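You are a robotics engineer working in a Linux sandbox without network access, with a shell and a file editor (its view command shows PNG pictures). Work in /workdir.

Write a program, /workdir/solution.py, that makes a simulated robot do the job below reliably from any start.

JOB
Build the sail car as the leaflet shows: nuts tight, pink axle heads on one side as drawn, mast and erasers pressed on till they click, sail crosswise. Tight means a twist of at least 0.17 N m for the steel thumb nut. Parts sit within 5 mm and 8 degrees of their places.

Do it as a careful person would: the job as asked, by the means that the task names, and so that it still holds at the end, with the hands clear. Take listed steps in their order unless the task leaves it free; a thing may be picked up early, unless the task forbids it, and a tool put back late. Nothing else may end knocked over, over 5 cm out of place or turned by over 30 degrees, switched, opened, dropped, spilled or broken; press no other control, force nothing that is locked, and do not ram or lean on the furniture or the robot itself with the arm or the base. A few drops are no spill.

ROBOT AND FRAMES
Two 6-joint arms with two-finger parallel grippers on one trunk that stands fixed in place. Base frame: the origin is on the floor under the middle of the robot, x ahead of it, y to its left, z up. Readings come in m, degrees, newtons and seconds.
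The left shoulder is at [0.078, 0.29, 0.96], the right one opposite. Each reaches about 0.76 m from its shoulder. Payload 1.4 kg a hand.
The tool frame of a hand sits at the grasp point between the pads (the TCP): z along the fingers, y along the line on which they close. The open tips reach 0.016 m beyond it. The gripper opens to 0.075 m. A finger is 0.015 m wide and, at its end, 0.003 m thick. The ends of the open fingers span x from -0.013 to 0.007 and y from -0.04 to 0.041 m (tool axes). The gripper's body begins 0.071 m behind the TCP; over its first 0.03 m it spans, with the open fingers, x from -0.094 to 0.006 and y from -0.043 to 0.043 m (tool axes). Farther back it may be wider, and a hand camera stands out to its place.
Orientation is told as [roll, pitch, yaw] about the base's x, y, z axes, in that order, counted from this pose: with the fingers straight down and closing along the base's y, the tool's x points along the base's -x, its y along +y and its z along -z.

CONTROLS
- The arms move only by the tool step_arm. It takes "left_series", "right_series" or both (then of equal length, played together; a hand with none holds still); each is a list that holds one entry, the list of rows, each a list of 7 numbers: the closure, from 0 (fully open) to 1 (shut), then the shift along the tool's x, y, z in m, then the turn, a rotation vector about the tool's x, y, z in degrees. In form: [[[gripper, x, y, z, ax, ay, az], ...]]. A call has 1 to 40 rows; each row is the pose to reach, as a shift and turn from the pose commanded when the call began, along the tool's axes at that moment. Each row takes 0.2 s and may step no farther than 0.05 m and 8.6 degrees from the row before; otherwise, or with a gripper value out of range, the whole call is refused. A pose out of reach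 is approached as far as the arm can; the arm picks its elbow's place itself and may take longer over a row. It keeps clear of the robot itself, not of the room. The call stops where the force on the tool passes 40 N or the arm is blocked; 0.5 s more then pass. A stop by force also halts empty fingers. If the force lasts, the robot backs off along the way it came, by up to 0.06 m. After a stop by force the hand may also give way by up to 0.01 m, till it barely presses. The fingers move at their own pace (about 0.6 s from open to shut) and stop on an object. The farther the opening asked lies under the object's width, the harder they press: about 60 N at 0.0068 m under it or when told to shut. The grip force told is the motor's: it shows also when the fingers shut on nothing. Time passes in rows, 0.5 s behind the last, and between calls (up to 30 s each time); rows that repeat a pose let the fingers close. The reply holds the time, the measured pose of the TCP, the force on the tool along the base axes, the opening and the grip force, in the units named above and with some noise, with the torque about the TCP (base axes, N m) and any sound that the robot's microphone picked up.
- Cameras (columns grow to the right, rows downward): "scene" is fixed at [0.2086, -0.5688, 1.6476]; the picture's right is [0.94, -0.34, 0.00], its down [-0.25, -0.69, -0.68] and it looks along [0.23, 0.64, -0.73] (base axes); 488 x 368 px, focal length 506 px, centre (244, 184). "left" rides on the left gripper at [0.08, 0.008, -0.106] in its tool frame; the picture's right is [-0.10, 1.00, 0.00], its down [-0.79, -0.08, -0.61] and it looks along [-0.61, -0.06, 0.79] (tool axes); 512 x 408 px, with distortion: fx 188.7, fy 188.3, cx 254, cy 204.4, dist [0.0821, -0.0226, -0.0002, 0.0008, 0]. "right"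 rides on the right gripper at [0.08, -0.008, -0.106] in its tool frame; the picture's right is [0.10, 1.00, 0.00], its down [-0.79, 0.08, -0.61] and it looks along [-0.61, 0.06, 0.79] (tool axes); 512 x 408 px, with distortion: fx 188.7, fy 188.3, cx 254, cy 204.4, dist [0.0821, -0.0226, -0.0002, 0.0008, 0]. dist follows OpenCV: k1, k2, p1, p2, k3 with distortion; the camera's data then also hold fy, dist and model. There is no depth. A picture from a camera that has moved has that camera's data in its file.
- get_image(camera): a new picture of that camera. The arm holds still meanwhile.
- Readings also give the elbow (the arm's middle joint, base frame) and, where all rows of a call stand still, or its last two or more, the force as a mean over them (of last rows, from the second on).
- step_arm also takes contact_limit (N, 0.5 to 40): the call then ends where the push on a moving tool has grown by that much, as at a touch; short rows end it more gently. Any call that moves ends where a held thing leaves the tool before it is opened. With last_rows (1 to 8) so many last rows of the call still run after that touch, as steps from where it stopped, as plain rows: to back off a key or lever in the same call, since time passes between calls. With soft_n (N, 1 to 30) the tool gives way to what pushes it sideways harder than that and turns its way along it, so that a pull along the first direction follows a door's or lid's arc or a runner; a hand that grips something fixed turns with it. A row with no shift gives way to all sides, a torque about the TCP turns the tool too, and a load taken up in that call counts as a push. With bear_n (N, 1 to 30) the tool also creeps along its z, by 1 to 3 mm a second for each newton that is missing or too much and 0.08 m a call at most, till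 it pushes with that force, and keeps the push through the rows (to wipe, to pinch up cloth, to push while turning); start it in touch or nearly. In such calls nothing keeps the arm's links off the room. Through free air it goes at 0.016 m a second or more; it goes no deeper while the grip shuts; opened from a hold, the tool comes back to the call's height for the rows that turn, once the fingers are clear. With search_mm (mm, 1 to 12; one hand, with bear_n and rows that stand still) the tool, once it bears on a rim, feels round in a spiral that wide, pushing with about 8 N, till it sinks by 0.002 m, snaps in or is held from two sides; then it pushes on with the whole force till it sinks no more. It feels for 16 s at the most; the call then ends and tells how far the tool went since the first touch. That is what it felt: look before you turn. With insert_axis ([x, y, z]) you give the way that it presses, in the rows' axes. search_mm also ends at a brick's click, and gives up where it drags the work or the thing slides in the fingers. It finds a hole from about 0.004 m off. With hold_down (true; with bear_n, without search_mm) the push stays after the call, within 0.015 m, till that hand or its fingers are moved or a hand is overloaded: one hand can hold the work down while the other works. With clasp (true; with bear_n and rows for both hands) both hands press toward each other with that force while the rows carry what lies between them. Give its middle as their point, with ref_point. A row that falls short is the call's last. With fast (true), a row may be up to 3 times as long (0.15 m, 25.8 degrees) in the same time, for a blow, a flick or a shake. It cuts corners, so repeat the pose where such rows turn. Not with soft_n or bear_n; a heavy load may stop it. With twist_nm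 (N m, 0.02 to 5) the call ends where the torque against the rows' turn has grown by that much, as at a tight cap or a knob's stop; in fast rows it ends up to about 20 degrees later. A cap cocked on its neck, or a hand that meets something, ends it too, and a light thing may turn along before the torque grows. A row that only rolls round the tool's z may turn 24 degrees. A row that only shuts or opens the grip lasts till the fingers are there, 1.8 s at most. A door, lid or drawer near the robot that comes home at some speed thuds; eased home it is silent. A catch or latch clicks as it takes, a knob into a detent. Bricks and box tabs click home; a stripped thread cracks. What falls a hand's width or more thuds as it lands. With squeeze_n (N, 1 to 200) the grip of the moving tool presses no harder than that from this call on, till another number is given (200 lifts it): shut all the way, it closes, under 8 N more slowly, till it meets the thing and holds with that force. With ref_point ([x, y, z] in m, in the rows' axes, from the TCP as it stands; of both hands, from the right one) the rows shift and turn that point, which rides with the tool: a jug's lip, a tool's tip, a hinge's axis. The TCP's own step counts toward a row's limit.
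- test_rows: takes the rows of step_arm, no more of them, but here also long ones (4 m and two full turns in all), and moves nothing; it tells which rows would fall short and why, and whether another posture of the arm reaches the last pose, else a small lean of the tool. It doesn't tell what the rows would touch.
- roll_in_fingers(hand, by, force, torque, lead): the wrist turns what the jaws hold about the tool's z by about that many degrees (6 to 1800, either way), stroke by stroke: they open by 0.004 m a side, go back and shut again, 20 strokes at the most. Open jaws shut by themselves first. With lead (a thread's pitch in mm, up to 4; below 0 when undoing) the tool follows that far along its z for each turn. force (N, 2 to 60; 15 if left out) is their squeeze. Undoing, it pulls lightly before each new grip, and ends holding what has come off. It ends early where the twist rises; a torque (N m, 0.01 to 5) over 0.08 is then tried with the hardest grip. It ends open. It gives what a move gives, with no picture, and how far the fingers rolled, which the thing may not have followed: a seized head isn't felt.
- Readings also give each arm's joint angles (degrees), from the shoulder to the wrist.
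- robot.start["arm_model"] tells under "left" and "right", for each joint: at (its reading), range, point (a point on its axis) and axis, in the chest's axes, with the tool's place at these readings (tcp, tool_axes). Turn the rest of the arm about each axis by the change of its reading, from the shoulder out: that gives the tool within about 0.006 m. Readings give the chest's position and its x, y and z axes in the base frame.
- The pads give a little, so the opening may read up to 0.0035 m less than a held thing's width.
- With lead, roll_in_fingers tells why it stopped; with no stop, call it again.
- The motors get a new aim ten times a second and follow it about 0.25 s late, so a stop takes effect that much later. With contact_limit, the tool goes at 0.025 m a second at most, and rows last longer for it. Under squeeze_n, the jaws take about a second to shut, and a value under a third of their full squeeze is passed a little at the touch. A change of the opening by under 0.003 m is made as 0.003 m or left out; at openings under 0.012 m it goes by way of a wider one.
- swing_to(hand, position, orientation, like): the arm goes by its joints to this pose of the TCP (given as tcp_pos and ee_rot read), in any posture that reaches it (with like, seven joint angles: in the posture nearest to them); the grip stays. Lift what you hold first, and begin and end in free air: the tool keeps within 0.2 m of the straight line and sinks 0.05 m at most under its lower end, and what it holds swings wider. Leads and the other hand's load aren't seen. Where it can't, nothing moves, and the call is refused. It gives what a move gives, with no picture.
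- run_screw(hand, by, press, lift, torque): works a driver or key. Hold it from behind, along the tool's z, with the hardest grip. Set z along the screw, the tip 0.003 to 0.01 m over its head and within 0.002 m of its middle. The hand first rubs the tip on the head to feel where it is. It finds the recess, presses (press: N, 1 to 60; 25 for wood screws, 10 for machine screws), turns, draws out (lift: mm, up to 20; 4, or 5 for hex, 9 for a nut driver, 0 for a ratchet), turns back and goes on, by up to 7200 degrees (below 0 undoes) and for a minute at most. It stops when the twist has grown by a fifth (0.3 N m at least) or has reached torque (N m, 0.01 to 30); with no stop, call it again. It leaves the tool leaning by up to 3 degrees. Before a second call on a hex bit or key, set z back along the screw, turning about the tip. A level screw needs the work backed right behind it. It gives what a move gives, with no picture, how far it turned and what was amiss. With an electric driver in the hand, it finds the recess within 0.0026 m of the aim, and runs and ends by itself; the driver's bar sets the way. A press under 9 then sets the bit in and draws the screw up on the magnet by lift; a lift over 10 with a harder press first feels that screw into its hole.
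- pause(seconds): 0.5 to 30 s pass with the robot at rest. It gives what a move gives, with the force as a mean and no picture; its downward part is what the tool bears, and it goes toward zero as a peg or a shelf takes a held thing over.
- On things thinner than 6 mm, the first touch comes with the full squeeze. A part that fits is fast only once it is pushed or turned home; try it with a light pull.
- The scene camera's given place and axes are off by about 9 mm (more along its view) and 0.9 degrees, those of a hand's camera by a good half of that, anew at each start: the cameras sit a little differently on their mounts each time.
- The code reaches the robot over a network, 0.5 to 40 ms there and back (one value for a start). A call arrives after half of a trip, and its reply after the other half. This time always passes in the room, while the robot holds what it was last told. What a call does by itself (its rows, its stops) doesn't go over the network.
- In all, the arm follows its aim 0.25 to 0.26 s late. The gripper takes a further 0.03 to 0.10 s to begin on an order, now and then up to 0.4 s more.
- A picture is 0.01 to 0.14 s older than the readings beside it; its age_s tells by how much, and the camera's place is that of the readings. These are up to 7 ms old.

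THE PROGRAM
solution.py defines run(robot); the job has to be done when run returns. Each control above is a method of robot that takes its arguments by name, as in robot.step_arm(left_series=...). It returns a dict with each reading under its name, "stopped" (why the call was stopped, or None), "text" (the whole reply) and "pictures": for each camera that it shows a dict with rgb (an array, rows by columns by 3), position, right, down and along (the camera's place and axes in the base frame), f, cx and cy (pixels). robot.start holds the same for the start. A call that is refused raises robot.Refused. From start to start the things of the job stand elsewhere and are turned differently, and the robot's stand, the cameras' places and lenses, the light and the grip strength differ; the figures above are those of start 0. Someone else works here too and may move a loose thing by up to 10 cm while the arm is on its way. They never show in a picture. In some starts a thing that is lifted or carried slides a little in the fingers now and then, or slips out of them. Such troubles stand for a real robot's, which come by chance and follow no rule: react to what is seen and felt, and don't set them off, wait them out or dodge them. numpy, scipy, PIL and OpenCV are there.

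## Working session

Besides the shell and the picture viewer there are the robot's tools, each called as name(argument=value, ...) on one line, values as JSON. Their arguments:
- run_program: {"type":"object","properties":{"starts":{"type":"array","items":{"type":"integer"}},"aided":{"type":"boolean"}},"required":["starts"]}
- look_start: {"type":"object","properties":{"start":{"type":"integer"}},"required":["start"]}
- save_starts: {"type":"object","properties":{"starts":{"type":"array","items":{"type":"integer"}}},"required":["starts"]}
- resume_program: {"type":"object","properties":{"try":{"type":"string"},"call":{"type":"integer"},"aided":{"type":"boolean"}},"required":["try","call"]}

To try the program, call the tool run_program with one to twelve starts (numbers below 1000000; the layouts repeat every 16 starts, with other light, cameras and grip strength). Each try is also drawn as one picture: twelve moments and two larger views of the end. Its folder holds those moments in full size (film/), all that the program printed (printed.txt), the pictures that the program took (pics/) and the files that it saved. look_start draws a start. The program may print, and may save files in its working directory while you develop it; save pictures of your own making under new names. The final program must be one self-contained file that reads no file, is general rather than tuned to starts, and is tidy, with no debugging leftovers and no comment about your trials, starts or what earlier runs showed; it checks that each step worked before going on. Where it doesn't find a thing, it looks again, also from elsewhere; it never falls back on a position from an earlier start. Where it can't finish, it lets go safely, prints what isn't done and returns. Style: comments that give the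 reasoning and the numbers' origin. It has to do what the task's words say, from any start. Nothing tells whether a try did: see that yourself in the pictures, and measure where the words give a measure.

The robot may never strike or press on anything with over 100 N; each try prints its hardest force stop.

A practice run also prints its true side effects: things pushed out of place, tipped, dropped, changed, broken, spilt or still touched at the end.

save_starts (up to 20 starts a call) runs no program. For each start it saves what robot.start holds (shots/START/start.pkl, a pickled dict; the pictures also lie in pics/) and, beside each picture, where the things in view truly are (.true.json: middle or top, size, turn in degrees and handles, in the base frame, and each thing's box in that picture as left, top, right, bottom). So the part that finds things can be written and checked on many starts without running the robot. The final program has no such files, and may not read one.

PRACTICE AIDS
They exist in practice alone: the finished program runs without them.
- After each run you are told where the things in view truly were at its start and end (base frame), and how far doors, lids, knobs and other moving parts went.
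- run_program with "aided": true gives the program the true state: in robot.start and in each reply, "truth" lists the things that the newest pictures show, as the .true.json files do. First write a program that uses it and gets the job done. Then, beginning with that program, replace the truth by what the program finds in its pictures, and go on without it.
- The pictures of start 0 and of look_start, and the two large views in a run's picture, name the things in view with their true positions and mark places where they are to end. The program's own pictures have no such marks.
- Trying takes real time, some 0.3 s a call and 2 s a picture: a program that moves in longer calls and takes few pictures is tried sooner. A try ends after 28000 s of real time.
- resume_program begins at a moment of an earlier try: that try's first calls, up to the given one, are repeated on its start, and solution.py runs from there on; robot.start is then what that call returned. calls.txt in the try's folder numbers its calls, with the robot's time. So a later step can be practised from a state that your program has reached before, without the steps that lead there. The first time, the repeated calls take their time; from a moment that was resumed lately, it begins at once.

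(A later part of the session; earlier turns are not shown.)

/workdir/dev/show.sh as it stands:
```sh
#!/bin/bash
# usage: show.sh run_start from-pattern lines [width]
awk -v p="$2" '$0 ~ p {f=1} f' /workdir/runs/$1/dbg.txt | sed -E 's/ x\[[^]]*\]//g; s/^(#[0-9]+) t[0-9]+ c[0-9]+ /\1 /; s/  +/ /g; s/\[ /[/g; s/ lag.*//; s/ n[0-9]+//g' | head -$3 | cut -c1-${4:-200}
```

```bash
cd /workdir; cat /tmp/p4.py; python /tmp/p4.py 026_start98 19 28 left | cut -c1-200; sed -n 1,140p src/d_kit.py
```

```text
exec(open('/workdir/dev/lib.py').read())
run,a,b,side=sys.argv[1],int(sys.argv[2]),int(sys.argv[3]),sys.argv[4]
log=pickle.load(open(f'/workdir/runs/{run}/log.pkl','rb')); s=int(run.split('start')[1])
for i in range(a,b+1):
    n,k,o=log[i]
    if n=='step_arm':
        r=k.get(side+'_series'); r=np.array(r[0]) if r else None
        print(i,len(r) if r is not None else '-', (r[-1]*[1,1000,1000,1000,1,1,1]).round(2) if r is not None else '', 'tcp',board_of(s,o[side+'_tcp_pos']).round(1),o[side+'_ee_rot'],'F',o[side+'_force'],'gap',o[side+'_finger_gap'])
19 3 [ 0.01 -1.55 -0.22 -0.85 -0.09 -0.17  0.11] tcp [-122.2 -246.8   41.3] [-2.6, -25.7, -85.2] F [0.7, -0.6, 0.0] gap 0.0749
20 3 [ 0.01  1.2  -1.34 -2.14  0.11  0.3  -0.15] tcp [-122.8 -245.8   43.9] [-2.8, -25.4, -85.1] F [-2.1, 2.9, -0.9] gap 0.0749
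21 3 [ 0.01 -1.6   0.47 -1.13 -0.18 -0.21  0.06] tcp [-122.7 -246.2   44.3] [-2.9, -25.5, -85.1] F [-1.2, 1.2, -0.4] gap 0.0749
22 3 [ 0.01 -1.12  0.45 -0.97 -0.19 -0.11  0.05] tcp [-122.1 -247.    44.7] [-2.7, -25.7, -85.2] F [2.4, -2.1, -0.6] gap 0.0749
23 6 [ 0.01  6.79  1.97 17.8  -0.18  0.4  -0.04] tcp [-122.7 -248.5   31.1] [-2.4, -25.6, -85.3] F [1.6, -0.1, 1.3] gap 0.0749
24 3 [ 0.01  1.21 -0.89  1.02  0.11  0.14 -0.12] tcp [-123.7 -248.5   29.3] [-2.6, -25.6, -84.9] F [1.3, -1.2, 0.4] gap 0.0749
25 3 [ 0.01  1.55 -0.54  0.09  0.08  0.2  -0.01] tcp [-124.6 -246.6   26.3] [-2.8, -25.3, -84.8] F [-0.9, 1.7, -0.6] gap 0.0749
26 3 [ 0.01 -0.08 -0.46 -1.13 -0.02 -0.02  0.07] tcp [-124.8 -246.8   26.4] [-2.8, -25.3, -84.8] F [1.1, -0.5, -0.3] gap 0.0749
27 3 [ 0.01 -2.41  0.81 -2.31 -0.22 -0.35  0.17] tcp [-124.9 -247.2   27. ] [-2.7, -25.3, -84.9] F [-1.3, 0.9, -0.1] gap 0.0749


# ---------------------------------------------------------------------------------------------
# The kit. Its sizes were measured in close-up pictures. The board's frame has its origin in the
# middle of the board's top, x toward the car's nose, y to the car's left and z up.
# ---------------------------------------------------------------------------------------------

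# Colours as they look on a face that points up and on one that points sideways.
SLATE, TABLE = ((85, 115, 135), (70, 60, 45)), ((175, 175, 135), (105, 105, 80))
PLY, GROOVE = ((190, 190, 155), (65, 60, 40)), ((120, 120, 100), (70, 65, 45))
WOOD, CORK = ((140, 115, 80), (65, 50, 30)), ((130, 115, 80), (85, 75, 50))
TYRE, BLUE = ((170, 185, 165), (105, 120, 105)), ((30, 60, 140), (20, 40, 95))
GREEN, YELLOW = ((55, 160, 95), (25, 90, 45)), ((185, 175, 55), (130, 120, 30))
PINK, CEDAR = ((185, 130, 185), (130, 85, 130)), ((185, 175, 130), (140, 125, 90))
PURPLE, WHITE = ((100, 60, 160), (65, 35, 110)), ((195, 210, 215), (125, 135, 135))
RED, ORANGE = ((160, 50, 50), (115, 35, 35)), ((205, 125, 45), (140, 80, 25))
GREY, HOLE = ((55, 62, 66), (35, 40, 40)), ((35, 35, 30), (30, 30, 25))

TABLE_TOP = -11.0           # the board is 11 mm thick
BOARD_HEIGHT = 751.0        # of its top, over the floor
CHASSIS_TOP, DECK_TOP, STUD_TOP = 32.0, 40.0, 52.0
STUD_X, AXLE_X, MAST_X = 28.0, 58.0, 102.5
WHEEL_Y, WHEEL_RADIUS, HUB_HALF = 47.5, 25.5, 11.1
AXLE_LENGTH, HEAD_LENGTH, MAST_LENGTH, COLLAR_TOP = 159.5, 14.0, 162.0, 60.0
NUT_HEIGHT, ERASER_LENGTH, SAIL_HEIGHT = 14.0, 37.0, 75.0
WHEEL_STORES = ((0, 190), (0, 270), (-25, -190), (-25, -270))
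HUB_STORES = ((50, -190), (50, -270))
AXLE_STORES = (-120, 120)

# How far off a thing may be, in mm and degrees: lying level or tilted, between the pads, in the cradle, or nudged.
LEVEL, TILTED = spread(1.5, 1.5, 0.3, 0.5, 0.5, 3), spread(2, 2, 0.7, 6, 6, 6)
SNUG, SLIPPED = spread(1, 0.4, 1, 0.6, 2, 0.6), spread(5, 0.5, 5, 1.5, 12, 1.5)
CRADLED, ASTRAY = spread(0.4, 0.4, 0.05, 0.05, 0.05, 0.3), spread(5, 5, 2, 3, 3, 8)


def fence(x, y, half_x, half_y, bar, height):
    """Four low bars round a part's place."""
    x0, x1, y0, y1, z = x - half_x, x + half_x, y - half_y, y + half_y, (0, height)
    return [box((x0, x0 + bar), (y0, y1), z, WOOD), box((x1 - bar, x1), (y0, y1), z, WOOD),
            box((x0 + bar, x1 - bar), (y0, y0 + bar), z, WOOD), box((x0 + bar, x1 - bar), (y1 - bar, y1), z, WOOD)]


def make_board():
    """The board with its label, the chassis' cradle, and the holders of the other parts."""
    solids = [box((-150, 150), (-350, 350), (TABLE_TOP, 0), SLATE), box((-145, -131), (-60, 60), (0, 0.2), WHITE),
              box((-97.6, -85.7), (-24, 24), (0, 22), WOOD), box((121, 132.6), (-24, 24), (0, 22), WOOD),
              box((-85.7, 121), (-24, 24), (0, 14), WOOD), box((107.3, 132.7), (-182.7, -157.3), (0, 22), WOOD),
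              rod(0, 7.4, 4.7, 4.7, WOOD, (125, 105)), rod(0, 19, 4.5, 4.5, WOOD, (120, -275))]
    for s in (-1, 1):
        solids.append(box((-25.8, 25.8), (s * 35.8, s * 45.4), (0, 26), WOOD))
        solids.append(box((-145, -85), (-255 + s * 46, -255 + s * 53.7), (0, 8), WOOD))
        for x in (-AXLE_X, AXLE_X):
            solids += fence(x, s * WHEEL_Y, 22, 11.7, 3.3, 5.8)
    for x, y in WHEEL_STORES:
        solids += fence(x, y, 22, 12, 3.1, 5.8)
    for x, y in HUB_STORES:
        solids += fence(x, y, 12, 23.1, 3.2, 3.2)
    for x, y in itertools.product(AXLE_STORES, (205, 285)):
        for x0, x1, top in ((-14, -5.6, 16.7), (-5.6, 5.6, 12), (5.6, 14, 16.7)):
            solids.append(box((x + x0, x + x1), (y - 3.8, y + 3.8), (0, top), WOOD))
    return Thing('board', solids)


def make_table():
    """The table round the board, and the room taken by the leaning leaflet and by the tub behind the board."""
    leaflet = [(x + 0.75 * (z - TABLE_TOP), y, z) for x in (180, 230) for y in (-400, 400) for z in (TABLE_TOP, 260)]
    return Thing('table', [box((-197, 400), (-520, 480), (TABLE_TOP - 25, TABLE_TOP), TABLE, False),
                           Hull(leaflet, (BEYOND, BEYOND), False),
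                           box((142, 400), (-650, -372), (TABLE_TOP, 100), (BEYOND, BEYOND), False)])


def make_shelf():
    """The plate that carries the arms, in the chest's frame, with the margin that test_rows shows the robot to keep."""
    return Thing('shelf', [box((-90, 166), (-440, 440), (-172, -100), GREY, False)])


def ground(points):
    """The height of the board or the table under the points."""
    return np.where((np.abs(points[..., :2]) <= (150, 350)).all(-1), 0, TABLE_TOP)


def make_chassis():
    width, height, a, b = (-35, 35), (14.5, CHASSIS_TOP), AXLE_X - 5.8, AXLE_X + 5.8
    solids = [box(x, width, height, PLY) for x in ((-85, -b), (-a, a), (b, 85))]
    solids += [box((85, 120), (-20, 20), height, PLY), rod(31, CHASSIS_TOP + 0.05, 5.75, 5.75, HOLE, (MAST_X, 0))]
    for s in (-1, 1):
        solids += [box((s * a, s * b), width, (14.5, 21), GROOVE), rod(CHASSIS_TOP, STUD_TOP, 3, 3, STEEL, (s * STUD_X, 0))]
    return Thing('chassis', solids)


def spins(step, flips=False):
    """Turns about a part's own z, so many degrees apart; with `flips` also with that axis reversed."""
    turns = [pose(R=spin(2, a)) for a in np.arange(0, 360, step)]
    return np.array(turns + [pose(R=spin(0, 180)) @ T for T in turns if flips])


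def grasp(point, pitch, depth, frame=np.eye(3)):
    """
    A tool pose in a part's frame. The fingers close along the frame's y and come down its z, pitched about
    y. The part's `point` lies between the pads, `depth` from their tips and in the middle of their width.
    """
    R = frame @ spin(1, -pitch) @ DOWN
    return pose(point - R @ [1 - 0.3 * max(depth - 6, 0), 0, TIP - depth], R)


def bite(height, pitch, depth):
    """A grasp across a rod along z. The pads reach `depth` past its axis, and cover it evenly round that height."""
    R = spin(1, -pitch) @ DOWN
    corners = np.array([(7.2, 0, 0), (7.2, 0, TIP), (-5.2, 0, TIP), (-18.5, 0, 0)]) @ R.T
    past = corners[:, 0] * np.sign(R[0, 2])
    past += depth - past.max()
    ends = [a + (b - a) * u / (u - v) for a, b, u, v in zip(corners, np.roll(corners, 1, 0), past, np.roll(past, 1))
            if (u > 0) != (v > 0)]
    return pose(height * Z - np.mean(ends, 0), R)


class Part(Thing):
    """
    A loose part. likes: the poses in which it looks the same. grasps: rows of (tool pose, width between the
    pads, cost). squeeze: in N. rests: how it can lie on a flat top. way_out: the lift that frees it.
    excess: pads that stay so much farther apart than its width hold something else.
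    It is known once it has been seen; merit tells how good the likeness was from close by. It is fitted when it
    has been seen in its place on the car, and fast when it can't come off: screwed tight, clicked home or on its axle.
    """

    def __init__(self, name, solids, T, likes, grasps, squeeze, rests, way_out=20.0):
        super().__init__(name, solids, T)
        self.likes, self.squeeze, self.rests, self.way_out = likes, squeeze, rests, way_out
        self.grasps, self.widths, self.costs = (np.array(column) for column in zip(*grasps))
        self.round = len(likes) > 4
        self.store, self.known = T, T is not None
        self.merit = self.stored = self.known
        self.doubt, self.roomy, self.leans, self.excess = LEVEL, {}, [], 2.5
        self.fast = False

    def nearest(self, place):
        """Of the poses that look like `place`, the one nearest to the part's own."""
        like = max(place @ self.likes, key=lambda T: (T[:3, :3] * self.T[:3, :3]).sum())
        return pose(like[:3, 3], turn(swing(self.axis, like[:3, 2])) @ self.T[:3, :3]) if self.round else like
```

```bash
cd /workdir; dev/show.sh 026_start101 "^#35[5-9]" 50 200; echo ======; dev/show.sh 026_start106 "^#51[5-9]" 22 200
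```

```text
#355 short l 135.6 [0.9 135.6 -1.6] [-0.1 0.3 -0.1]
#355 short l 135.6 [0.9 135.6 -1.6] [-0.1 0.3 -0.1]
#356 short l 121.9 [-0.2 121.9 -0.8] [0.4 0.2 0.4]
#357 short l 107.3 [0.6 107.3 -1.2] [-0.1 0.1 0.1]
#358 short l 93.4 [-0.2 93.4 -1.5] [0. 0.3 0.1]
#359 short l 79.5 [-0.3 79.5 -1.8] [0. 0.5 0.1]
#360 short l 65.6 [0.3 65.6 -1.7] [0.3 0.2 -0.2]
#361 short l 52.5 [-0.9 52.6 -1.8] [0.3 0.3 0. ]
#362 short l 39.3 [-1.4 39.4 -1.3] [0.3 0.4 0. ]
#363 short l 26.8 [-1.7 26.8 -1.5] [0.3 0.5 0. ]
#364 short l 15.3 [-1.8 15.3 -1. ] [0.7 0.4 0.4]
#365 short l 6.8 [-1.1 6.8 -1.6] [1.1 0.5 0.7]
#366 short l 2.0 [-1.6 2.1 -1. ] [1. 0.2 0.6]
#367 short l 1.2 [-0.8 1.2 -1.8] [0.9 0.3 0.6]
#368 TRUTH pencil [-58 4 26] y-2.0 t89 | wheel [60 48 26] y180.0 t90 | wheel [60 -47 26] y0.0 t90 | wheel [-57 46 26] y178.0 t90 | wheel [-59 -47 26] y-2.0 t89
#368 short l 1.2 [-0.8 1.2 -1.8] [0.9 0.3 0.6]
#369 grip right 23.5 gap 23.7
#373 grip left 33.7 gap 33.6
#375 L73 l 0.80 | axle 0.56/0.56 t0.90 p[-56.6 82. 26.2] z[-0.01 -1. 0. ] E[0 0 0]
#375 L74 l 0.81 | axle 0.68/0.00 t0.90 p[-56.6 82. 26.2] z[-0.01 -1. 0. ] E[0 0 0]
#375 !!! Trouble the axle has not stayed in its place confirm<fit_axle<attempt<go<build<run
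#376 TRUTH pencil [-58 3 26] y-1.0 t90 | wheel [60 48 26] y180.0 t90 | wheel [60 -47 26] y0.0 t90 | pencil [120 240 17] y-13.0 t90 | wheel [-57 46 25] y88.0 t90 | wheel [-59 -48 26] y0.0 t90
#376 === STEP 9 the rear axle go 1
#377 TAKE axle left cost 0.6 z src [0.42 -0.51 -0.75] dst [0.42 -0.51 -0.75] at [-56.7 77. 26.2] g [-9. 0. 0.3] q [27. 22. 142. -19. 74. -67.]
#379 L75 l 0.79 | axle 0.50/0.50 t0.94 p[-56.3 81.5 26.2] z[-0.02 -1. 0. ] E[0 -1 0]
#379 L76 l 0.79 | axle 0.55/0.00 t0.94 p[-56.3 81.5 26.2] z[-0.02 -1. 0. ] E[0 -1 0]
#380 home [-0.3 0. -0.5] [0.3 0. 0.2]
#382 home [-0.7 -0.3 -0.3] [-0.2 0.1 -0.1]
#383 grip left 0 40 gap 15.4
#383 TAKE wheel right cost 0.1 z src [0.01 0. -1. ] dst [0.01 0. -1. ] at [-58. -47. 25.5] g [1. 29.5 0. ] q [40. 52. 68. 57. 90. 38.]
#385 L77 r 0.85 | wheel 0.67/0.67 t0.90 p[-58.6 -47.9 25.1] z[-0.01 -1. -0.01] E[1 0 -1]
#385 L78 r 0.85 | wheel 0.66/0.00 t0.91 p[-58.6 -47.9 25.1] z[-0.01 -1. -0.01] E[1 0 -1]
#390 home [0.1 1.1 0.8] [0. 0.1 0.1]
#392 home [-0.4 -0.3 -0.2] [0.1 -0.1 0. ]
#393 grip right 0 20 gap 13.8
#394 grip right 17.0 gap 19.6
#394 short l 4.5 [0. 4.5 -0.3] [0.1 0.2 -0.3]
#395 short l 1.8 [-1.1 1.8 -0.6] [0.8 0.1 0.7]
#396 short l 1.1 [-1.2 1.1 -0.5] [0.6 0. 0.4]
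#397 TRUTH pencil [-57 1 26] y-1.0 t90 | wheel [60 48 26] y180.0 t90 | wheel [60 -47 26] y0.0 t90 | wheel [-56 47 26] y157.0 t90 | wheel [-58 -49 26] y3.0 t91
#397 short l 1.1 [-1.2 1.1 -0.5] [0.6 0. 0.4]
#398 grip right 26.0 gap 25.5
#402 grip left 33.7 gap 33.4
#404 L79 l 0.79 | axle 0.58/0.58 t0.95 p[-56.5 79. 26.2] z[-0.02 -1. 0. ] E[-1 -1 0]
#404 L80 l 0.79 | axle 0.53/0.00 t0.95 p[-56.5 79. 26.2] z[-0.02 -1. 0. ] E[-1 -1 0]
#405 TRUTH pencil [-57 1 26] y-1.0 t90 | wheel [60 48 26] y180.0 t90 | wheel [60 -47 26] y0.0 t90 | pencil [120 240 17] y-13.0 t90 | wheel [-57 47 25] y19.0 t90 | wheel [-58 -48 25] y0.0 t90
#405 checkpoint 9
#405 === STEP 10 the front axle go 0
#405 TAKE axle left cost 3.2 z src [0.3 -0.5 -0.81] dst [0.29 -0.5 -0.81] at [59.2 75.5 26.2] g [-9. 0. 0.3] q [18. 40. 101. 14. 66. -73.]
#407 L81 l 0.69 | axle 0.73/0.73 t0.83 p[120.4 319. 17.2] z[0. -1. 0.] E[0 0 0]
======
#515 L92 r 0.80 | sail 0.70/0.70 t0.81 p[121. -274.7 0.4] z[0. 0. 1.] E[0 0 1]
#515 L93 r 0.80 | sail 0.69/0.00 t0.81 p[121. -274.7 0.4] z[0. 0. 1.] E[0 0 1]
#516 home [-0.2 1.3 0.7] [-0.1 -0.2 0.1]
#518 home [0.1 -0.4 0.2] [0.1 -0.1 -0.2]
#519 grip right 0 10 gap 14.6
#522 L94 r 0.95 | sail 0.62/0.62 t0.50 p[107.6 -5.9 189. ] z[-0.01 0.02 1. ] E[-1 -1 10] | mast 0.76/0.76 t0.74 p[103.2 -0.8 17.4] z[0. 0.01 1. ] E[0 -1 0]
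#522 L95 r 0.96 | sail 0.36/0.00 t0.50 p[107.6 -5.7 188.9] z[-0.01 0.02 1. ] E[-1 -1 10]
#527 !!! Trouble something holds the right hand up home_in<g<enter<fit_sail<attempt<go
#528 TRUTH sail [110 1 212] y-126.0 t3
#528 === STEP 14 the sail go 1
#530 L96 r 0.93 | sail 0.52/0.52 t0.50 p[109.5 -0.3 186.3] z[-0.04 0.01 1. ] E[-2 -2 11]
#530 L97 r 0.93 | sail 0.52/0.00 t0.50 p[109.5 -0.3 186.3] z[-0.04 0.01 1. ] E[-2 -2 11]
#532 L98 r 0.95 | sail 0.58/0.58 t0.50 p[108.2 -1.3 188.9] z[-0.02 0.02 1. ] E[-2 -2 10] | mast 0.68/0.68 t0.68 p[103.2 -0.8 17.4] z[0. 0.01 1. ] E[0 -1 0]
#532 L99 r 0.95 | sail 0.59/0.00 t0.50 p[108.1 -1.1 188.9] z[-0.02 0.02 1. ] E[-2 -1 10]
#537 home [4.2 0. 3.8] [0.3 -1.2 -0.5]
#538 short r 103.8 [5.1 2. 103.8] [0.7 -1.6 -0.4]
#540 L100 r 0.97 | sail 0.68/0.68 t0.50 p[106.2 -0.3 184.6] z[-0.03 0.01 1. ] E[-4 -3 10]
#540 L101 r 0.97 | sail 0.72/0.00 t0.50 p[106.2 -0.3 184.6] z[-0.03 0.01 1. ] E[-4 -3 10]
#543 L102 l 0.97 r 0.96 | sail 0.88/0.88 t0.86 p[111.7 4. 175.4] z[-0.09 -0.05 0.99] E[-1 -1 1]
#549 home [-1. -0.4 -1.7] [-0.1 0.7 0.3]
#550 short r 92.5 [-2.7 1.8 92.5] [-0.1 0.6 0.3]
#550 short r 92.5 [-2.7 1.8 92.5] [-0.1 0.6 0.3]
```

```bash
cd /workdir; dev/show.sh 026_start107 "^#40[5-9]" 22 200;  python /tmp/p4.py 026_start107 413 420 right | cut -c1-200; echo; dev/show.sh 026_start105 "^#32[0-9]" 12 200; python /tmp/p4.py 026_start105 327 334 right | cut -c1-200
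```

```text
#405 L74 l 0.85 | axle 0.61/0.61 t0.99 p[59.7 72.1 26.3] z[-0.01 -1. 0. ] E[1 0 0]
#405 L75 l 0.84 | axle 0.61/0.00 t0.99 p[59.7 72.1 26.3] z[-0.01 -1. 0. ] E[1 0 0]
#406 TRUTH pencil [-58 -2 26] y-1.0 t90 | wheel [59 46 26] y0.0 t90 | wheel [57 -48 26] y-1.0 t90 | pencil [58 -7 26] y-2.0 t90 | wheel [-57 47 25] y-1.0 t90 | wheel [-59 -48 26] y179.0 t90
#406 checkpoint 10
#406 === STEP 11 the rear hub eraser go 0
#406 TAKE hub eraser right cost 14.1 z src [-0. 0.5 -0.87] dst [-0.29 0.5 -0.81] at [-58.4 -60.4 26.2] g [-13.2 0. 20.7] q [11. 57. 78. 60. 54. 104.]
#409 L76 r 0.83 | hub eraser 0.87/0.87 t0.99 p[49.9 -251.6 8.3] z[0. -1. 0.] E[0 0 0]
#415 home [4. -0.6 3.5] [-0.1 -0.3 0.4]
#420 !!! Trouble something holds the right hand up home_in<g<take<g<carry<bring
#421 TRUTH pencil [-58 -2 26] y-1.0 t90 | pencil [58 -7 26] y-2.0 t90 | eraser [50 -190 8] y90.0 t90 | eraser [50 -270 8] y90.0 t90
#421 === STEP 11 the rear hub eraser go 1
#423 grip right 42.9 gap 42.9
#425 TAKE hub eraser right cost 14.4 z src [0. 0.34 -0.94] dst [-0.32 0.35 -0.88] at [-58.4 -60.4 26.2] g [-13.5 0. 20.8] q [14. 58. 71. 68. 63. 105.]
#427 L77 r 0.81 | hub eraser 0.89/0.89 t0.99 p[49.9 -251.5 8.3] z[0. -1. 0.] E[0 0 0]
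#431 home [-0.1 -0.1 -0.4] [-0.1 0.3 -0.1]
#436 home [0.2 0.3 -0.5] [-0.1 0. 0. ]
#437 grip right 0 12 gap 13.1
#440 L78 r 0.84 | hub eraser 0.37/0.00 t0.51 p[-59.6 -105.2 25.4] z[-0.01 -1. 0. ] E[-1 -2 -1]
#440 L79 r 0.84 | hub eraser 0.55/0.00 t0.51 p[-59.6 -105.2 25.4] z[-0.01 -1. 0. ] E[-1 -2 -1]
#443 L80 l 0.88 r 0.84 | hub eraser 0.45/0.45 t0.71 p[-59.5 -103.3 26.8] z[-0.02 -1. -0.02] E[0 0 0]
#443 L81 l 0.88 r 0.84 | hub eraser 0.43/0.00 t0.71 p[-59.5 -103.3 26.8] z[-0.02 -1. -0.02] E[0 0 0]
#444 TAKE axle left cost 16.0 z src [0.31 -0.77 -0.56] dst [0.31 -0.77 -0.56] at [-56.7 72.1 26.2] g [-7.5 0. -3.3] q [25. 32. 134. -35. 56. -67.]
413 3 [ 0.54 -0.29 -1.2  -0.55  0.27  0.03  0.01] tcp [  56.2 -280.5   44.9] [-2.1, 32.5, -92.0] F [-8.7, 2.5, 1.4] gap 0.0349
414 3 [ 0.54 -0.49  2.05 -0.79 -0.32 -0.18 -0.28] tcp [  58.2 -281.1   46.3] [-1.4, 32.3, -91.5] F [0.0, 0.8, 0.0] gap 0.0349
415 3 [ 0.54 -1.19 -1.29  1.92  0.42  0.05  0.22] tcp [  56.6 -280.8   43.9] [-2.1, 32.4, -91.9] F [0.2, 0.1, 1.0] gap 0.0349
416 5 [ 0.54 -0.54  0.68 11.93 -0.67  0.05  0.12] tcp [  57.  -275.8   31.6] [-1.6, 32.4, -92.0] F [11.0, -3.6, -1.6] gap 0.0349
417 3 [ 0.54 -2.06 -0.64  0.63  0.19 -0.08  0.07] tcp [  57.4 -276.9   32.4] [-1.7, 32.4, -92.1] F [-1.5, 0.7, 1.2] gap 0.0349
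418 3 [ 0.54 -1.07  0.94  0.14 -0.07 -0.15 -0.23] tcp [  57.4 -276.9   32.4] [-1.7, 32.4, -92.1] F [-2.3, 1.4, 0.1] gap 0.0349
419 3 [ 0.54 -1.9  -2.01  2.57  0.5  -0.01  0.12] tcp [  56.5 -277.6   30.9] [-1.7, 32.2, -91.8] F [-2.4, 0.8, 0.2] gap 0.0349
420 3 [ 0.54 -0.61 -1.18  1.74  0.35  0.11  0.18] tcp [  56.1 -277.8   30.5] [-1.8, 32.2, -91.9] F [-0.2, 1.2, 0.9] gap 0.0349

#322 home [-1.1 -0.7 -1.8] [0.1 0. 0.2]
#323 grip left 0 40 gap 15.4
#326 L58 l 0.78 | axle 0.42/0.42 t0.55 p[57.8 232.3 26.4] z[-0.01 -1. 0. ] E[-1 2 -1] | chassis 0.00/0.00 t0.50 p[0.1 0.1 0. ] z[0. 0. 1.] E[0 0 0]
#326 L59 l 0.78 | axle 0.63/0.63 t0.55 p[57.7 231.5 26.8] z[0.01 -1. 0.08] E[0 2 6]
#326 TAKE wheel right cost 4.0 z src [0.63 0.01 -0.77] dst [0.63 0.01 -0.77] at [58.2 -46.7 25.7] g [-0.8 29.5 0. ] q [36. 52. 75. 18. 110. 30.]
#328 L60 r 0.73 | wheel 0.47/0.47 t0.73 p[58.5 -46.3 26.1] z[0.02 -1. 0.01] E[-1 1 0]
#328 L61 r 0.73 | wheel 0.60/0.00 t0.73 p[58.5 -46.3 26.1] z[0.02 -1. 0.01] E[-1 1 0]
#329 home [-1. 0.2 1. ] [0.2 0. 0.1]
#334 !!! Trouble something holds the right hand up home_in<g<take<g<regrip<fit_axle
#335 TRUTH pencil [-58 -1 26] y145.0 t90 | wheel [60 46 26] y0.0 t90 | wheel [60 -47 26] y-3.0 t89 | pencil [58 151 27] y-176.0 t89 | wheel [-56 47 26] y180.0 t90 | wheel [-59 -48 26] y-1.0 t90
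#335 === STEP 10 the front axle go 1
#337 L62 l 0.77 | axle 0.62/0.62 t0.51 p[57.2 231.2 25.6] z[0. -1. 0.08] E[0 1 6]
327 14 [   0.69 -206.1   307.15  177.28   -2.43  -35.36    0.45] tcp [ 29.1 -41.6  90.4] [3.4, -40.2, -1.5] F [-2.9, -1.6, 0.3] gap 0.0232
329 5 [ 0.69  6.4  -1.74 20.65 -0.18  0.3  -0.55] tcp [ 35.9 -39.   72.6] [3.2, -40.1, -1.0] F [-3.0, -1.8, 0.1] gap 0.0232
330 5 [ 0.69  4.39 -1.46 13.35  0.35 -0.15 -0.02] tcp [ 42.7 -37.3  62.9] [3.1, -40.3, -1.0] F [-3.2, -1.8, 0.1] gap 0.0232
331 3 [ 0.69  3.41 -1.71  2.5   0.25  0.38 -0.08] tcp [ 44.2 -36.4  62.5] [3.4, -40.6, -1.1] F [0.3, -0.4, 1.6] gap 0.0232
332 3 [ 0.69  3.56 -2.18  1.2   0.35  0.5  -0.14] tcp [ 44.2 -36.6  62.3] [3.3, -40.6, -1.2] F [-1.4, 0.1, 1.8] gap 0.0232
333 3 [ 0.69  0.76 -0.68  0.5   0.12  0.19 -0.04] tcp [ 44.3 -36.6  62.2] [3.4, -40.6, -1.2] F [1.5, 0.9, 3.3] gap 0.0232
334 3 [ 0.69  1.98 -1.27  0.64  0.22  0.32 -0.11] tcp [ 44.4 -36.9  62. ] [3.4, -40.5, -1.0] F [-2.7, -0.3, 2.6] gap 0.0232
```

```bash
cd /workdir; sed -n 140,272p src/d_kit.py
```

```text
    def lose(self):
        self.known = self.merit = self.fitted = self.fast
        self.stored = False

    def squash(self, share):
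        """Shows the part as it looks when the pads, which close along its y, leave it this share of its width."""


class Eraser(Part):

    def squash(self, share):
        self._edges = None
        for solid in self.solids:
            solid.scale = np.array([1, min(share, 1), 1])


def make_deck():
    solids = [box((-80, 80), (-28, 28), (-4, 4), GREEN)]
    solids += [rod(-4.05, 4.05, 4.3, 4.3, HOLE, (x, 0)) for x in (-STUD_X, STUD_X)]
    grasps = [(grasp(0 * Z, pitch, depth), 56, abs(depth - 3) / 2)
              for pitch in range(-45, 46, 5) for depth in (0, 1, 2, 3)]
    return Part('deck', solids, pose((-115, -255, 12), spin(2, 90)), spins(180, True), grasps, 25, [pose(4 * Z)])


def make_nut():
    """A twelve-sided head, 10 mm high, on a boss. The origin lies halfway up the whole."""
    half = NUT_HEIGHT / 2
    solids = [rod(-3, half, 11.85, 11.85, STEEL), rod(-half, -3, 7, 7, STEEL), rod(-half - 0.05, half + 0.05, 3.5, 3.5, HOLE)]
    grasps = [(grasp(2 * Z, pitch, depth), 23.5, (6 - depth) / 2) for pitch in range(-180, 180, 5) for depth in (2, 4, 6)]
    # One that lies on its head is turned over in two goes, by way of its side. For that the hand has to lean far
    # over, and so to take it high up. Let go 12 degrees short of its side, it falls onto it.
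    grasps += [(grasp(-1 * Z, s * pitch, 2), 23.5, 3) for pitch in range(125, 160, 5) for s in (-1, 1)]
    nut = Part('nut', solids, None, spins(10), grasps, 20, [pose(half * Z), along(half * Z, -Z), along(11.7 * Z, X)])
    nut.leans = [pose(13 * Z, spin(1, 102))]
    return nut


def make_wheel(x, y):
    solids = [rod(-5.9, 5.9, WHEEL_RADIUS, WHEEL_RADIUS, TYRE), rod(-6, 6, 25, 25, BLUE),
              rod(-HUB_HALF, HUB_HALF, 9.2, 9.2, CORK), rod(-HUB_HALF - 0.05, HUB_HALF + 0.05, 6.3, 6.3, HOLE)]
    # By the faces, between the rim and the hub; a wheel that has fallen over only by the tyre.
    grasps = [(grasp(radius * Y, pitch, depth, spin(0, -90)), 13, (pitch / 30) ** 2 + 2 * (5 - depth))
              for pitch in range(-40, 41, 10) for radius, depth in ((19, 5), (22, 4))]
    grasps += [(grasp(0 * Z, pitch, 4), 51, 6) for pitch in range(-60, 61, 10)]
    rests = [along(WHEEL_RADIUS * Z, X), pose(12.8 * Z, spin(1, 16))]
    return Part('wheel', solids, along((x, y, WHEEL_RADIUS), Y), spins(10, True), grasps, 20, rests)


def pencil(start, length, radius, paint):
    """A pencil's shaft from `start` on, its sharpened cone and its lead."""
    return [rod(start, length - 15, radius, radius, paint), rod(length - 15, length - 4.4, radius, 2.3, CEDAR),
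            rod(length - 4.4, length, 2.3, 0.8, HOLE if paint is YELLOW else paint)]


def make_axle(x):
    solids = [rod(0, HEAD_LENGTH, 8.5, 8.5, PINK), rod(-1.3, 0, 7, 7, PINK)] + pencil(HEAD_LENGTH, AXLE_LENGTH, 5.1, YELLOW)
    # By the head's outer end, so that the pads stay clear of the wheel's hub when it is all the way in.
    grasps = [(bite(height, pitch, depth), 15.7, (5 - height) / 3 + (8 - depth) / 4)
              for pitch in range(-140, 141, 10) if abs(pitch) > 30 for height in (-2.5, 0, 2.5, 5) for depth in (5, 8)]
    axle = Part('axle', solids, along((x, 318.7, 17.1), -Y), spins(10), grasps, 40, [along(8.6 * Z, (1, 0, -0.025))])
    axle.excess = 1.0       # the wheel's hub beside the soft head reads only 1.6 mm wider
    return axle


def make_eraser(name, paint, T):
    """A cap eraser: its opening lies at the origin, and z runs to its closed end."""
    solids = [rod(0, 28.5, 8.3, 8.3, paint), rod(28.5, ERASER_LENGTH, 8.3, 3.8, paint),
              rod(-0.05, 1, 6.6, 6.6, 0.55 * np.array(paint))]
    # At the far edge a hand has to lean by 45 degrees: less is out of reach, and more puts its camera on the board.
    grasps = [(bite(height, s * pitch, depth), 16.5, abs(height - 19) / 4 + (5.5 - depth) ** 2 / 4) for s in (-1, 1)
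              for pitch in (*range(40, 141, 10), 45, 135) for height in (15, 19) for depth in (2.8, 5.5)]
    # Where no hand gets across it, it is taken by its ends and laid down otherwise.
    grasps += [(grasp(ERASER_LENGTH / 2 * Z, pitch, 4, spin(0, -90)), ERASER_LENGTH, 8) for pitch in range(-45, 46, 5)]
    return Eraser(name, solids, T, spins(10), grasps, 12, [along(8.3 * Z, X)])


def make_mast():
    solids = pencil(0, MAST_LENGTH, 5.35, PURPLE) + [rod(COLLAR_TOP - 5, COLLAR_TOP, 7.6, 7.6, TYRE)]
    # The lower the grasp, the less a slant in the fingers moves the foot.
    grasps = [(grasp(height * Z, pitch, 12), 10, height / 30)
              for pitch in range(-130, 131, 10) for height in range(40, 131, 10) if abs(height - COLLAR_TOP) > 15]
    return Part('mast', solids, pose((120, -170, 0)), spins(10), grasps, 60, [along(5.3 * Z, (1, 0, 0.04))], 35)


def make_sail():
    height = (0, SAIL_HEIGHT)
    solids = [box((-0.9, 0.9), (-45.6, 45.6), height, WHITE), rod(*height, 7.2, 7.2, WHITE),
              rod(-0.05, SAIL_HEIGHT + 0.05, 5.6, 5.6, HOLE)]
    solids += [box((-1, 1), (s * 18.8, s * 34.3), height, RED) for s in (-1, 1)]
    # By the tube, a finger on either side of the card, which lets them close up to 20 degrees askew.
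    grasps = [(grasp(level * Z, pitch, 7, spin(2, 90 + skew)), 14.5, (skew / 10) ** 2)
              for pitch in range(-100, 101, 5) for skew in range(-20, 21, 10) for level in (62, 69)]
    return Part('sail', solids, pose((120, -275, 0)), spins(180), grasps, 10, [np.eye(4)], 40)


# ---------------------------------------------------------------------------------------------
# A hand's shape, in the tool frame of the left one; the right one is its mirror image in y.
# ---------------------------------------------------------------------------------------------

TIP = 15.5          # the fingertips reach this far beyond the TCP
FULL_GAP = 75.0

# The fingers' outline as the hand's camera sees it: the finger's side (0: the rail), and the corners.
OUTLINE = ((-1, ((7.25, -1.66, 11.77), (7.43, -6.22, -14.96), (7.77, -23.03, -56.2), (6.3, -24.52, -63.27), (-40, -24.09, -63.42))),
           (-1, ((-53.45, -1.75, -41.74), (-18.3, 0, -0.18), (-5.13, 0, 14.53), (6.95, 0, 13.65))),
           (1, ((-41.98, 25.21, -69.89), (3.92, 24.64, -70.3), (7.11, 22.29, -51.8), (7.73, 6.48, -15.38), (6.21, 2.38, 13.69))),
           (1, ((3.01, 0, 14.53), (-5.62, 0, 14.79), (-18.73, 0, 0.04), (-49.49, 1.84, -36.65))),
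           (1, ((7.16, -12.2, -65.35), (6.92, -31.99, -65.25))),
           (0, ((-0.68, -1.3, -71.55), (-0.47, -19.4, -71.66))))


def make_finger(outward):
    """A thin wedge at the tip and a thick one behind it; the pad lies in the plane y = 0."""
    waist = [(7.5, 0, -15), (7.5, 6.5, -15), (-31, 0, -15), (-31, 3, -15)]
    tip = [(x, y, TIP) for x in (7.2, -5.2) for y in (0, 2.4)]
    root = [(7.5, 23, -54), (7, 25, -70), (7, 0, -70), (-42, 25, -70), (-78, 0, -70), (-78, 3, -70)]
    heel = [(x, y, z) for x, z in ((-55, -44), (-55, -70), (-96, -70), (-96, -62)) for y in (0, 8)]
    return Thing('finger', [Hull(np.array(corners) * [1, outward, 1], GREY, False)
                            for corners in (waist + tip, waist + root, heel)])


def make_palm(side):
    """The gripper's body, its motor, and the camera on its stick."""
    camera = list(itertools.product((-18, 18), (-17, 17), (-32, 2))) @ spin(1, 37.5)
    return Thing('palm', [box((-94, 7), (-47, 47), (-101, -65), GREY, False),
                          rod(-150, -101, 36, 36, GREY, (-ASIDE, 0), False),
                          Round((-15, 0, -135), (85, 8 * side, -126), 7, 7, GREY, False),
                          Hull(camera + [80, 8 * side, -106], GREY, False)])


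def make_link(length, radius):
    return Thing('link', [rod(-radius, length + radius, radius, radius, (BEYOND, BEYOND), seen=False)])
```

```bash
cd /workdir; cat src/e_arm.py; cat src/c_kin.py
```

```text
# ---------------------------------------------------------------------------------------------
# An arm: where its hand truly is, and how it has to be told to get somewhere.
# ---------------------------------------------------------------------------------------------

STIFFNESS = np.array([80.0, 80, 80, 10, 10, 10])        # N m a radian that a joint trails its aim
FRICTION = np.array([0.17, 0.3, 0.17, 0.27, 0.27, 0.24])    # degrees that a moving joint trails for friction
STILL = 2                                               # rows of rest, as the joints creep on for 0.4 s after a call
APART = 35.0                                            # the robot refuses an aim that is nearer to the other arm
PARKED = np.array([0.0, 0, 100, 75, 90, 0])             # folded up in front of its shoulder, clear of the kit


class Trouble(Exception):
    """Something has gone otherwise than planned."""


class NoWay(Trouble):
    """No clear way was found; nothing has moved."""


class Slip(Trouble):
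    """What the pads held has slid between them, or out."""


class Flaws:
    """
    The readings miss the hand by some mm and degrees. Nearly all of that comes from the joints' zeros, their
    sag under the arm's weight, the board's place and the camera's mount. These 24 numbers are fitted to the
    places that the camera has found for the hand. What is left over is passed on to postures near by.
    """
    PRIOR = np.r_[[2.5] * 6, 0.01, 0.2, 0.3, 0.8, 0.8, 0.5, 20, 20, 4, 0.3, 0.3, 2, 0.5, 0.5, 0.5, 0.2, 0.2, 0.2] ** 2
    NEAR, ANEW = spread(0.7, 0.7, 0.7, 0.12, 0.12, 0.12), spread(0.25, 0.25, 0.25, 0.05, 0.05, 0.05)

    def __init__(self, side, chest):
        self.side, self.chest, self.x, self.fixes = side, chest, np.zeros(24), []
        self.postures, self.weights = np.zeros((0, 6)), np.zeros((0, 6))
        self.slopes, self.inverse = np.zeros((0, 24)), np.zeros((0, 0))

    @property
    def base(self):
        """The chest's pose in the board's frame."""
        return nudge(self.x[12:18]) @ self.chest

    def weight(self, q):
        """The torques, in N m, of about a kilogram each at the elbow, the wrist and the gripper."""
        points, axes, T = chain(q, self.side)
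        levers = np.array([points[2], points[3], apply(T, (-40, 0, -130))])[:, None] - points
        return -0.00981 * (np.cross(axes, levers)[..., 2] * (np.arange(6) < [[2], [3], [6]])).sum(0)

    def bent(self, q):
        return q + self.x[:6] + self.x[6:12] * self.weight(q)

    def likeness(self, q):
        return np.exp(-0.5 * (((q - self.postures) / [15, 15, 20, 25, 25, 40]) ** 2).sum(1))

    def tip(self, q):
        return nudge(self.x[18:] + self.NEAR @ (self.likeness(q) @ self.weights))

    def pose(self, q):
        """The tool's true pose at these readings."""
        return self.base @ chain(self.bent(q), self.side)[2] @ self.tip(q)

    def joints(self, T):
        """The readings at which the tool truly has this pose."""
        q = solve_joints(inv(self.base) @ T, self.side)[0]
        for _ in range(2):
            q = q + solve_joints(inv(self.base) @ T @ inv(self.tip(q)), self.side)[0] - self.bent(q)
        return q

    def many_joints(self, T):
        """The same, roughly, for many poses; and the reach that is left to the arm as it is told."""
        q, spare = solve_joints(inv(self.base) @ T, self.side)
        typical = np.array([0.0, 40, 80, 40, 90, 0])
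        q = q + typical - self.bent(typical)
        told = (UPPER + FORE) * (1 - np.cos(np.radians(np.maximum(q[..., 2] - BEND, 0)) / 2))
        return q, np.minimum(spare, told)

    def slope(self, q):
        """The tool's pose without the part passed on, and how it goes with each of the 24 numbers."""
        bent = self.bent(q)
        flange = chain(bent, self.side)[2]
        T = self.base @ flange @ nudge(self.x[18:])
        J = block_diag(flange[:3, :3].T, flange[:3, :3].T) @ jacobian(bent, self.side)
        board = block_diag(T[:3, :3].T, T[:3, :3].T)
        board[:3, 3:] = T[:3, :3].T @ np.radians(np.cross(np.eye(3), T[:3, 3])).T
        return T, np.c_[J, J * self.weight(q), board, np.eye(6)]

    def learn(self, q, T, doubt):
        self.fixes = self.fixes[-44:] + [(q, T, doubt)]
        self.postures = np.array([fix[0] for fix in self.fixes])
        rest = np.kron([self.likeness(q) for q in self.postures], self.NEAR)
        rest += block_diag(*[fix[2] + self.ANEW for fix in self.fixes])
        for _ in range(3 if len(self.fixes) < 4 else 1):
            poses, slopes = zip(*[self.slope(q) for q in self.postures])
            self.slopes = np.vstack(slopes)
            misses = np.concatenate([offset(T, fix[1]) for T, fix in zip(poses, self.fixes)])
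            self.inverse = np.linalg.inv(self.slopes * self.PRIOR @ self.slopes.T + rest)
            weights = self.inverse @ (misses + self.slopes @ self.x)
            self.x, self.weights = self.PRIOR * (weights @ self.slopes), weights.reshape(-1, 6)

    def doubt(self, q):
        """The covariance of pose(q), in the tool's frame."""
        slope = self.slope(q)[1]
        shared = slope * self.PRIOR @ self.slopes.T + np.kron(self.likeness(q), self.NEAR)
        return slope * self.PRIOR @ slope.T + self.NEAR + self.ANEW - shared @ self.inverse @ shared.T


class Arm:
    """
    q: the joints as read. aim: as last told; only roughly known while adrift. T: the tool's true pose.
    load, hold, width: the part in the hand, its pose in the tool and its width between the pads.
    engaged: it sits on or in its mate, and can be let go.
    shunned: the postures in which the present step has gone wrong. cast: its camera's colour cast.
    """

    def __init__(self, name, start):
        self.name, self.side = name, 1 if name == 'left' else -1
        self.chest = pose(1000 * np.asarray(start['chest position']), np.array(start['chest axes']).T)
        self.flaws = Flaws(self.side, self.chest)
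        self.palm, self.fingers = make_palm(self.side), [make_finger(-1), make_finger(1)]
        self.links = [make_link(FORE, 34), make_link(WRIST - 10, 36), make_link(0, 38)]
        self.hand = [self.palm] + self.fingers
        self.body, self.adrift = self.hand + self.links, False
        self.load, self.hold, self.width, self.engaged, self.shunned = None, None, 0, False, []
        self.take(start)
        self.aim, self.droop, self.opening, self.cast = self.q, np.zeros(6), FULL_GAP, np.zeros(3)
        self.mount = self.given_mount = inv(self.read) @ View(start['pictures'][name]).T

    def take(self, reply):
        R = Rotation.from_euler('xyz', reply[self.name + '_ee_rot'], degrees=True).as_matrix() @ DOWN
        self.gap = 1000 * reply[self.name + '_finger_gap']
        self.reads(pose(1000 * np.asarray(reply[self.name + '_tcp_pos']), R))

    def reads(self, T):
        self.read, self.q = T, solve_joints(inv(self.chest) @ T, self.side)[0]
        self.refresh()

    def refresh(self):
        self.T = self.flaws.pose(self.q)
        self.show()

    def show(self, q=None, T=None, gap=None):
        """Puts the arm's model, with its load, in a posture (by default the present one) and returns its things."""
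        if q is None:
            q, T = self.q, self.T
        points, _, flange = chain(self.flaws.bent(q), self.side)
        base = self.flaws.base
        points, T = apply(base, points), base @ flange if T is None else T
        self.palm.T = T
        for finger, outward in zip(self.fingers, (-1, 1)):
            finger.T = T @ pose(outward * (self.gap if gap is None else gap) / 2 * Y)
        for link, a, b in zip(self.links, points[2:], points[3:]):
            link.T = along(a, b - a)
        if self.load:
            self.load.T = T @ self.hold
        return self.things

    @property
    def things(self):
        return self.body + ([self.load] if self.load else [])

    def rows(self, aims):
        """step_arm's rows for a series of joint aims."""
        origin, closure = chain(self.aim, self.side)[2], float(np.clip(1 - self.opening / FULL_GAP, 0, 1))
        steps = [offset(origin, chain(q, self.side)[2]) for q in aims]
        return [[closure, *map(float, step[:3] / 1000), *map(float, step[3:])] for step in steps]

    def paced(self, corners, pace=45.0, degrees=8.0):
        """Joint aims, a row apart, through the corners; a row goes `pace` mm or so many degrees at the most."""
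        corners = np.array(corners)
        fine = np.vstack([corners[:1]] + [np.linspace(a, b, 2 + int(np.abs(b - a).max() / 3))[1:]
                                          for a, b in zip(corners, corners[1:])])
        poses = [chain(q, self.side)[2] for q in fine]
        steps = np.array([offset(A, B) for A, B in zip(poses, poses[1:])])
        lengths = np.maximum(np.linalg.norm(steps[:, :3], axis=1) / pace, np.linalg.norm(steps[:, 3:], axis=1) / degrees)
        way = np.r_[0, np.cumsum(lengths + 1e-9)]
        # A soft arm swings, so the speed builds up and dies down over two rows.
        for n in itertools.count(1):
            speed = np.minimum(1, np.minimum(np.arange(1, n + 1), np.arange(n, 0, -1)) / 2.5)
            if speed.sum() >= way[-1]:
                at = np.cumsum(speed) / speed.sum() * way[-1]
                return list(np.array([np.interp(at, way, column) for column in fine.T]).T)

    def strain(self, q, force, at):
        """By how many degrees the joints' aims must lead, for a point `at` of the tool to push with this force."""
        J = jacobian(self.flaws.bent(q), self.side, at)[:3]
        return np.degrees(np.degrees(J.T @ (self.flaws.base[:3, :3].T @ force)) / 1000 / STIFFNESS)

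    def give(self, q, way, point):
        """For one posture or many: by how many mm the tool's aim must lead for each newton of a push along `way` at the point."""
        (points, axes, tcp, _), base = skeleton(q, self.side), self.flaws.base
        torques = np.cross(axes, apply(inv(base), point) - points) @ (way @ base[:3, :3]) / 1000
        return np.linalg.norm(np.einsum('j...,j...i,j->...i', torques, np.cross(axes, tcp - points), 1 / STIFFNESS), axis=-1)

    def unease(self, T):
        """For many tool poses: how awkward each is (infinite out of reach), and the joints."""
        q, spare = self.flaws.many_joints(T)
        margin = np.minimum(q - LOWEST, HIGHEST - q).min(-1)
        cost = (np.maximum(45 - spare, 0) / 20) ** 2 + (np.maximum(20 - margin, 0) / 10) ** 2
        cost += ((q[..., 4] - 90) / 70) ** 2 + (q[..., 5] / 150) ** 2
        for posture in self.shunned:
            cost += 3 * np.exp(-(((q - posture) / [8, 8, 12, 15, 15, 25]) ** 2).sum(-1))
        # A nearly straight arm sticks: it needs 10 mm to spare, which bends the elbow by 22 degrees.
        return np.where((spare > 10) & (margin > 4), cost, np.inf), q

    def calibrate(self, views):
        """Finds the camera's place on the hand from the outline of the open fingers."""
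        points, runs = [], []
        for finger, corners in OUTLINE:
            corners = (np.array(corners) + finger * FULL_GAP / 2 * Y) * [1, self.side, 1]
            for a, b in zip(corners, corners[1:]):
                for share in np.linspace(0.08, 0.92, 4 + int(np.linalg.norm(b - a) / 2)):
                    points.append(a + share * (b - a))
                    runs.append(unit(b - a))
        points, runs = apply(inv(self.mount), points), np.array(runs) @ self.mount[:3, :3]
        run = views[0].pixels(points + 0.1 * runs) - views[0].pixels(points)
        dark_to_light = np.tile(weigh(np.full(3, 0.9)), (len(points), 1))
        sets = [Edges(view, points, self.side * unit(run[:, ::-1] * [-1, 1]), dark_to_light, np.ones(len(points)))
                for view in views]
        doubt = spread(3.5, 3.5, 5.5, 0.35, 0.35, 0.35)     # as the task gives it: 5 mm and half a degree
        start = guess(sets, lambda shifts, turns: [v.pixels((points - shifts[:, None]) @ turns) for v in views], doubt)
        x, _, hits = settle(lambda x: [v.pixels(apply(inv(nudge(x)), points)) for v in views], sets,
                            np.linalg.inv(doubt), (4, 3, 2, 1.5), start)
        if hits.mean() > 0.6:
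            self.mount = self.mount @ nudge(x)
        return hits.mean() > 0.6


# ---------------------------------------------------------------------------------------------
# An arm's geometry, as robot.start["arm_model"] gives it. side is +1 (left) or -1 (right).
# ---------------------------------------------------------------------------------------------

ROOT = np.array([60.0, 300.0, 0.0])     # the left arm's first joint, from the chest
SHOULDER, UPPER, FORE, WRIST, HAND = 20.0, 264.0, 252.24, 74.0, 166.5      # the links' lengths
BEND = 13.76                            # the elbow's reading when the arm is straight
ASIDE = 44.0                            # the TCP lies this far off the roll axis, along the tool's x
LOWEST = np.array([-148.0, -88, 2, -88, 2, -118])
HIGHEST = np.array([173.0, 118, 175, 88, 178, 118])
DOWN = np.diag([-1.0, 1.0, -1.0])       # the tool's axes at roll, pitch, yaw = 0


def spin(axis, degrees):
    """Rotation matrices about x, y or z (axis 0, 1 or 2) for one angle or many."""
    a, i, j = np.radians(degrees), (axis + 1) % 3, (axis + 2) % 3
    R = np.zeros(np.shape(a) + (3, 3))
    R[..., axis, axis] = 1
    R[..., i, i] = R[..., j, j] = np.cos(a)
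    R[..., j, i], R[..., i, j] = np.sin(a), -np.sin(a)
    return R


def skeleton(q, side):
    """For one set of six joint angles or many: a point on each joint's axis, those axes, and the tool's place and axes."""
    q = np.moveaxis(q, -1, 0)
    A = spin(2, -side * q[0])
    upper, fore, B = A @ spin(1, [q[1], q[1] + q[2] - BEND, q[1] + q[2] + q[3]])
    C = B @ spin(0, -side * (q[4] - 90))
    R = C @ spin(2, -side * q[5])
    points = ROOT * [1, side, 1] + np.cumsum([0 * A[..., 0], SHOULDER * A[..., 0], UPPER * upper[..., 2],
                                              FORE * fore[..., 2], WRIST * B[..., 2], HAND * C[..., 2]], axis=0)
    axes = np.array([-side * A[..., 2], A[..., 1], A[..., 1], A[..., 1], -side * B[..., 0], -side * C[..., 2]])
    return points, axes, points[5] + ASIDE * R[..., 0], R


def chain(q, side):
    """For six joint angles: a point on each joint's axis, those axes, and the tool's pose from the chest."""
    points, axes, p, R = skeleton(q, side)
    return points, axes, pose(p, R)


def jacobian(q, side, at=(0, 0, 0)):
    """How a point of the tool shifts and turns (chest's axes) for each degree of each joint."""
    points, axes, T = chain(q, side)
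    return np.vstack([np.radians(np.cross(axes, apply(T, at) - points)).T, axes.T])


def solve_joints(T, side):
    """The joint angles for one tool pose or many (from the chest), and the reach to spare in mm."""
    R = T[..., :3, :3]
    w = T[..., :3, 3] - HAND * R[..., 2] - ASIDE * R[..., 0] - ROOT * [1, side, 1]
    bearing = np.degrees(np.arctan2(w[..., 1], w[..., 0]))
    M = spin(2, -bearing) @ R
    pitch = np.degrees(np.arctan2(M[..., 0, 2], M[..., 2, 2])) % 360
    lean = -np.degrees(np.arcsin(np.clip(M[..., 1, 2], -1, 1)))
    N = spin(0, -lean) @ spin(1, -pitch) @ M
    roll = np.degrees(np.arctan2(N[..., 1, 0], N[..., 0, 0]))
    out = np.hypot(w[..., 0], w[..., 1]) - SHOULDER - WRIST * np.sin(np.radians(pitch))
    up = w[..., 2] - WRIST * np.cos(np.radians(pitch))
    span = np.hypot(out, up)
    bend = np.arccos(np.clip((span ** 2 - UPPER ** 2 - FORE ** 2) / (2 * UPPER * FORE), -1, 1))
    shoulder = np.degrees(np.arctan2(out, up) - np.arctan2(FORE * np.sin(bend), UPPER + FORE * np.cos(bend)))
    elbow = np.degrees(bend) + BEND
    q = np.stack([-side * bearing, shoulder, elbow, pitch - shoulder - elbow, 90 - side * lean, -side * roll], -1)
    return q, UPPER + FORE - span
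```

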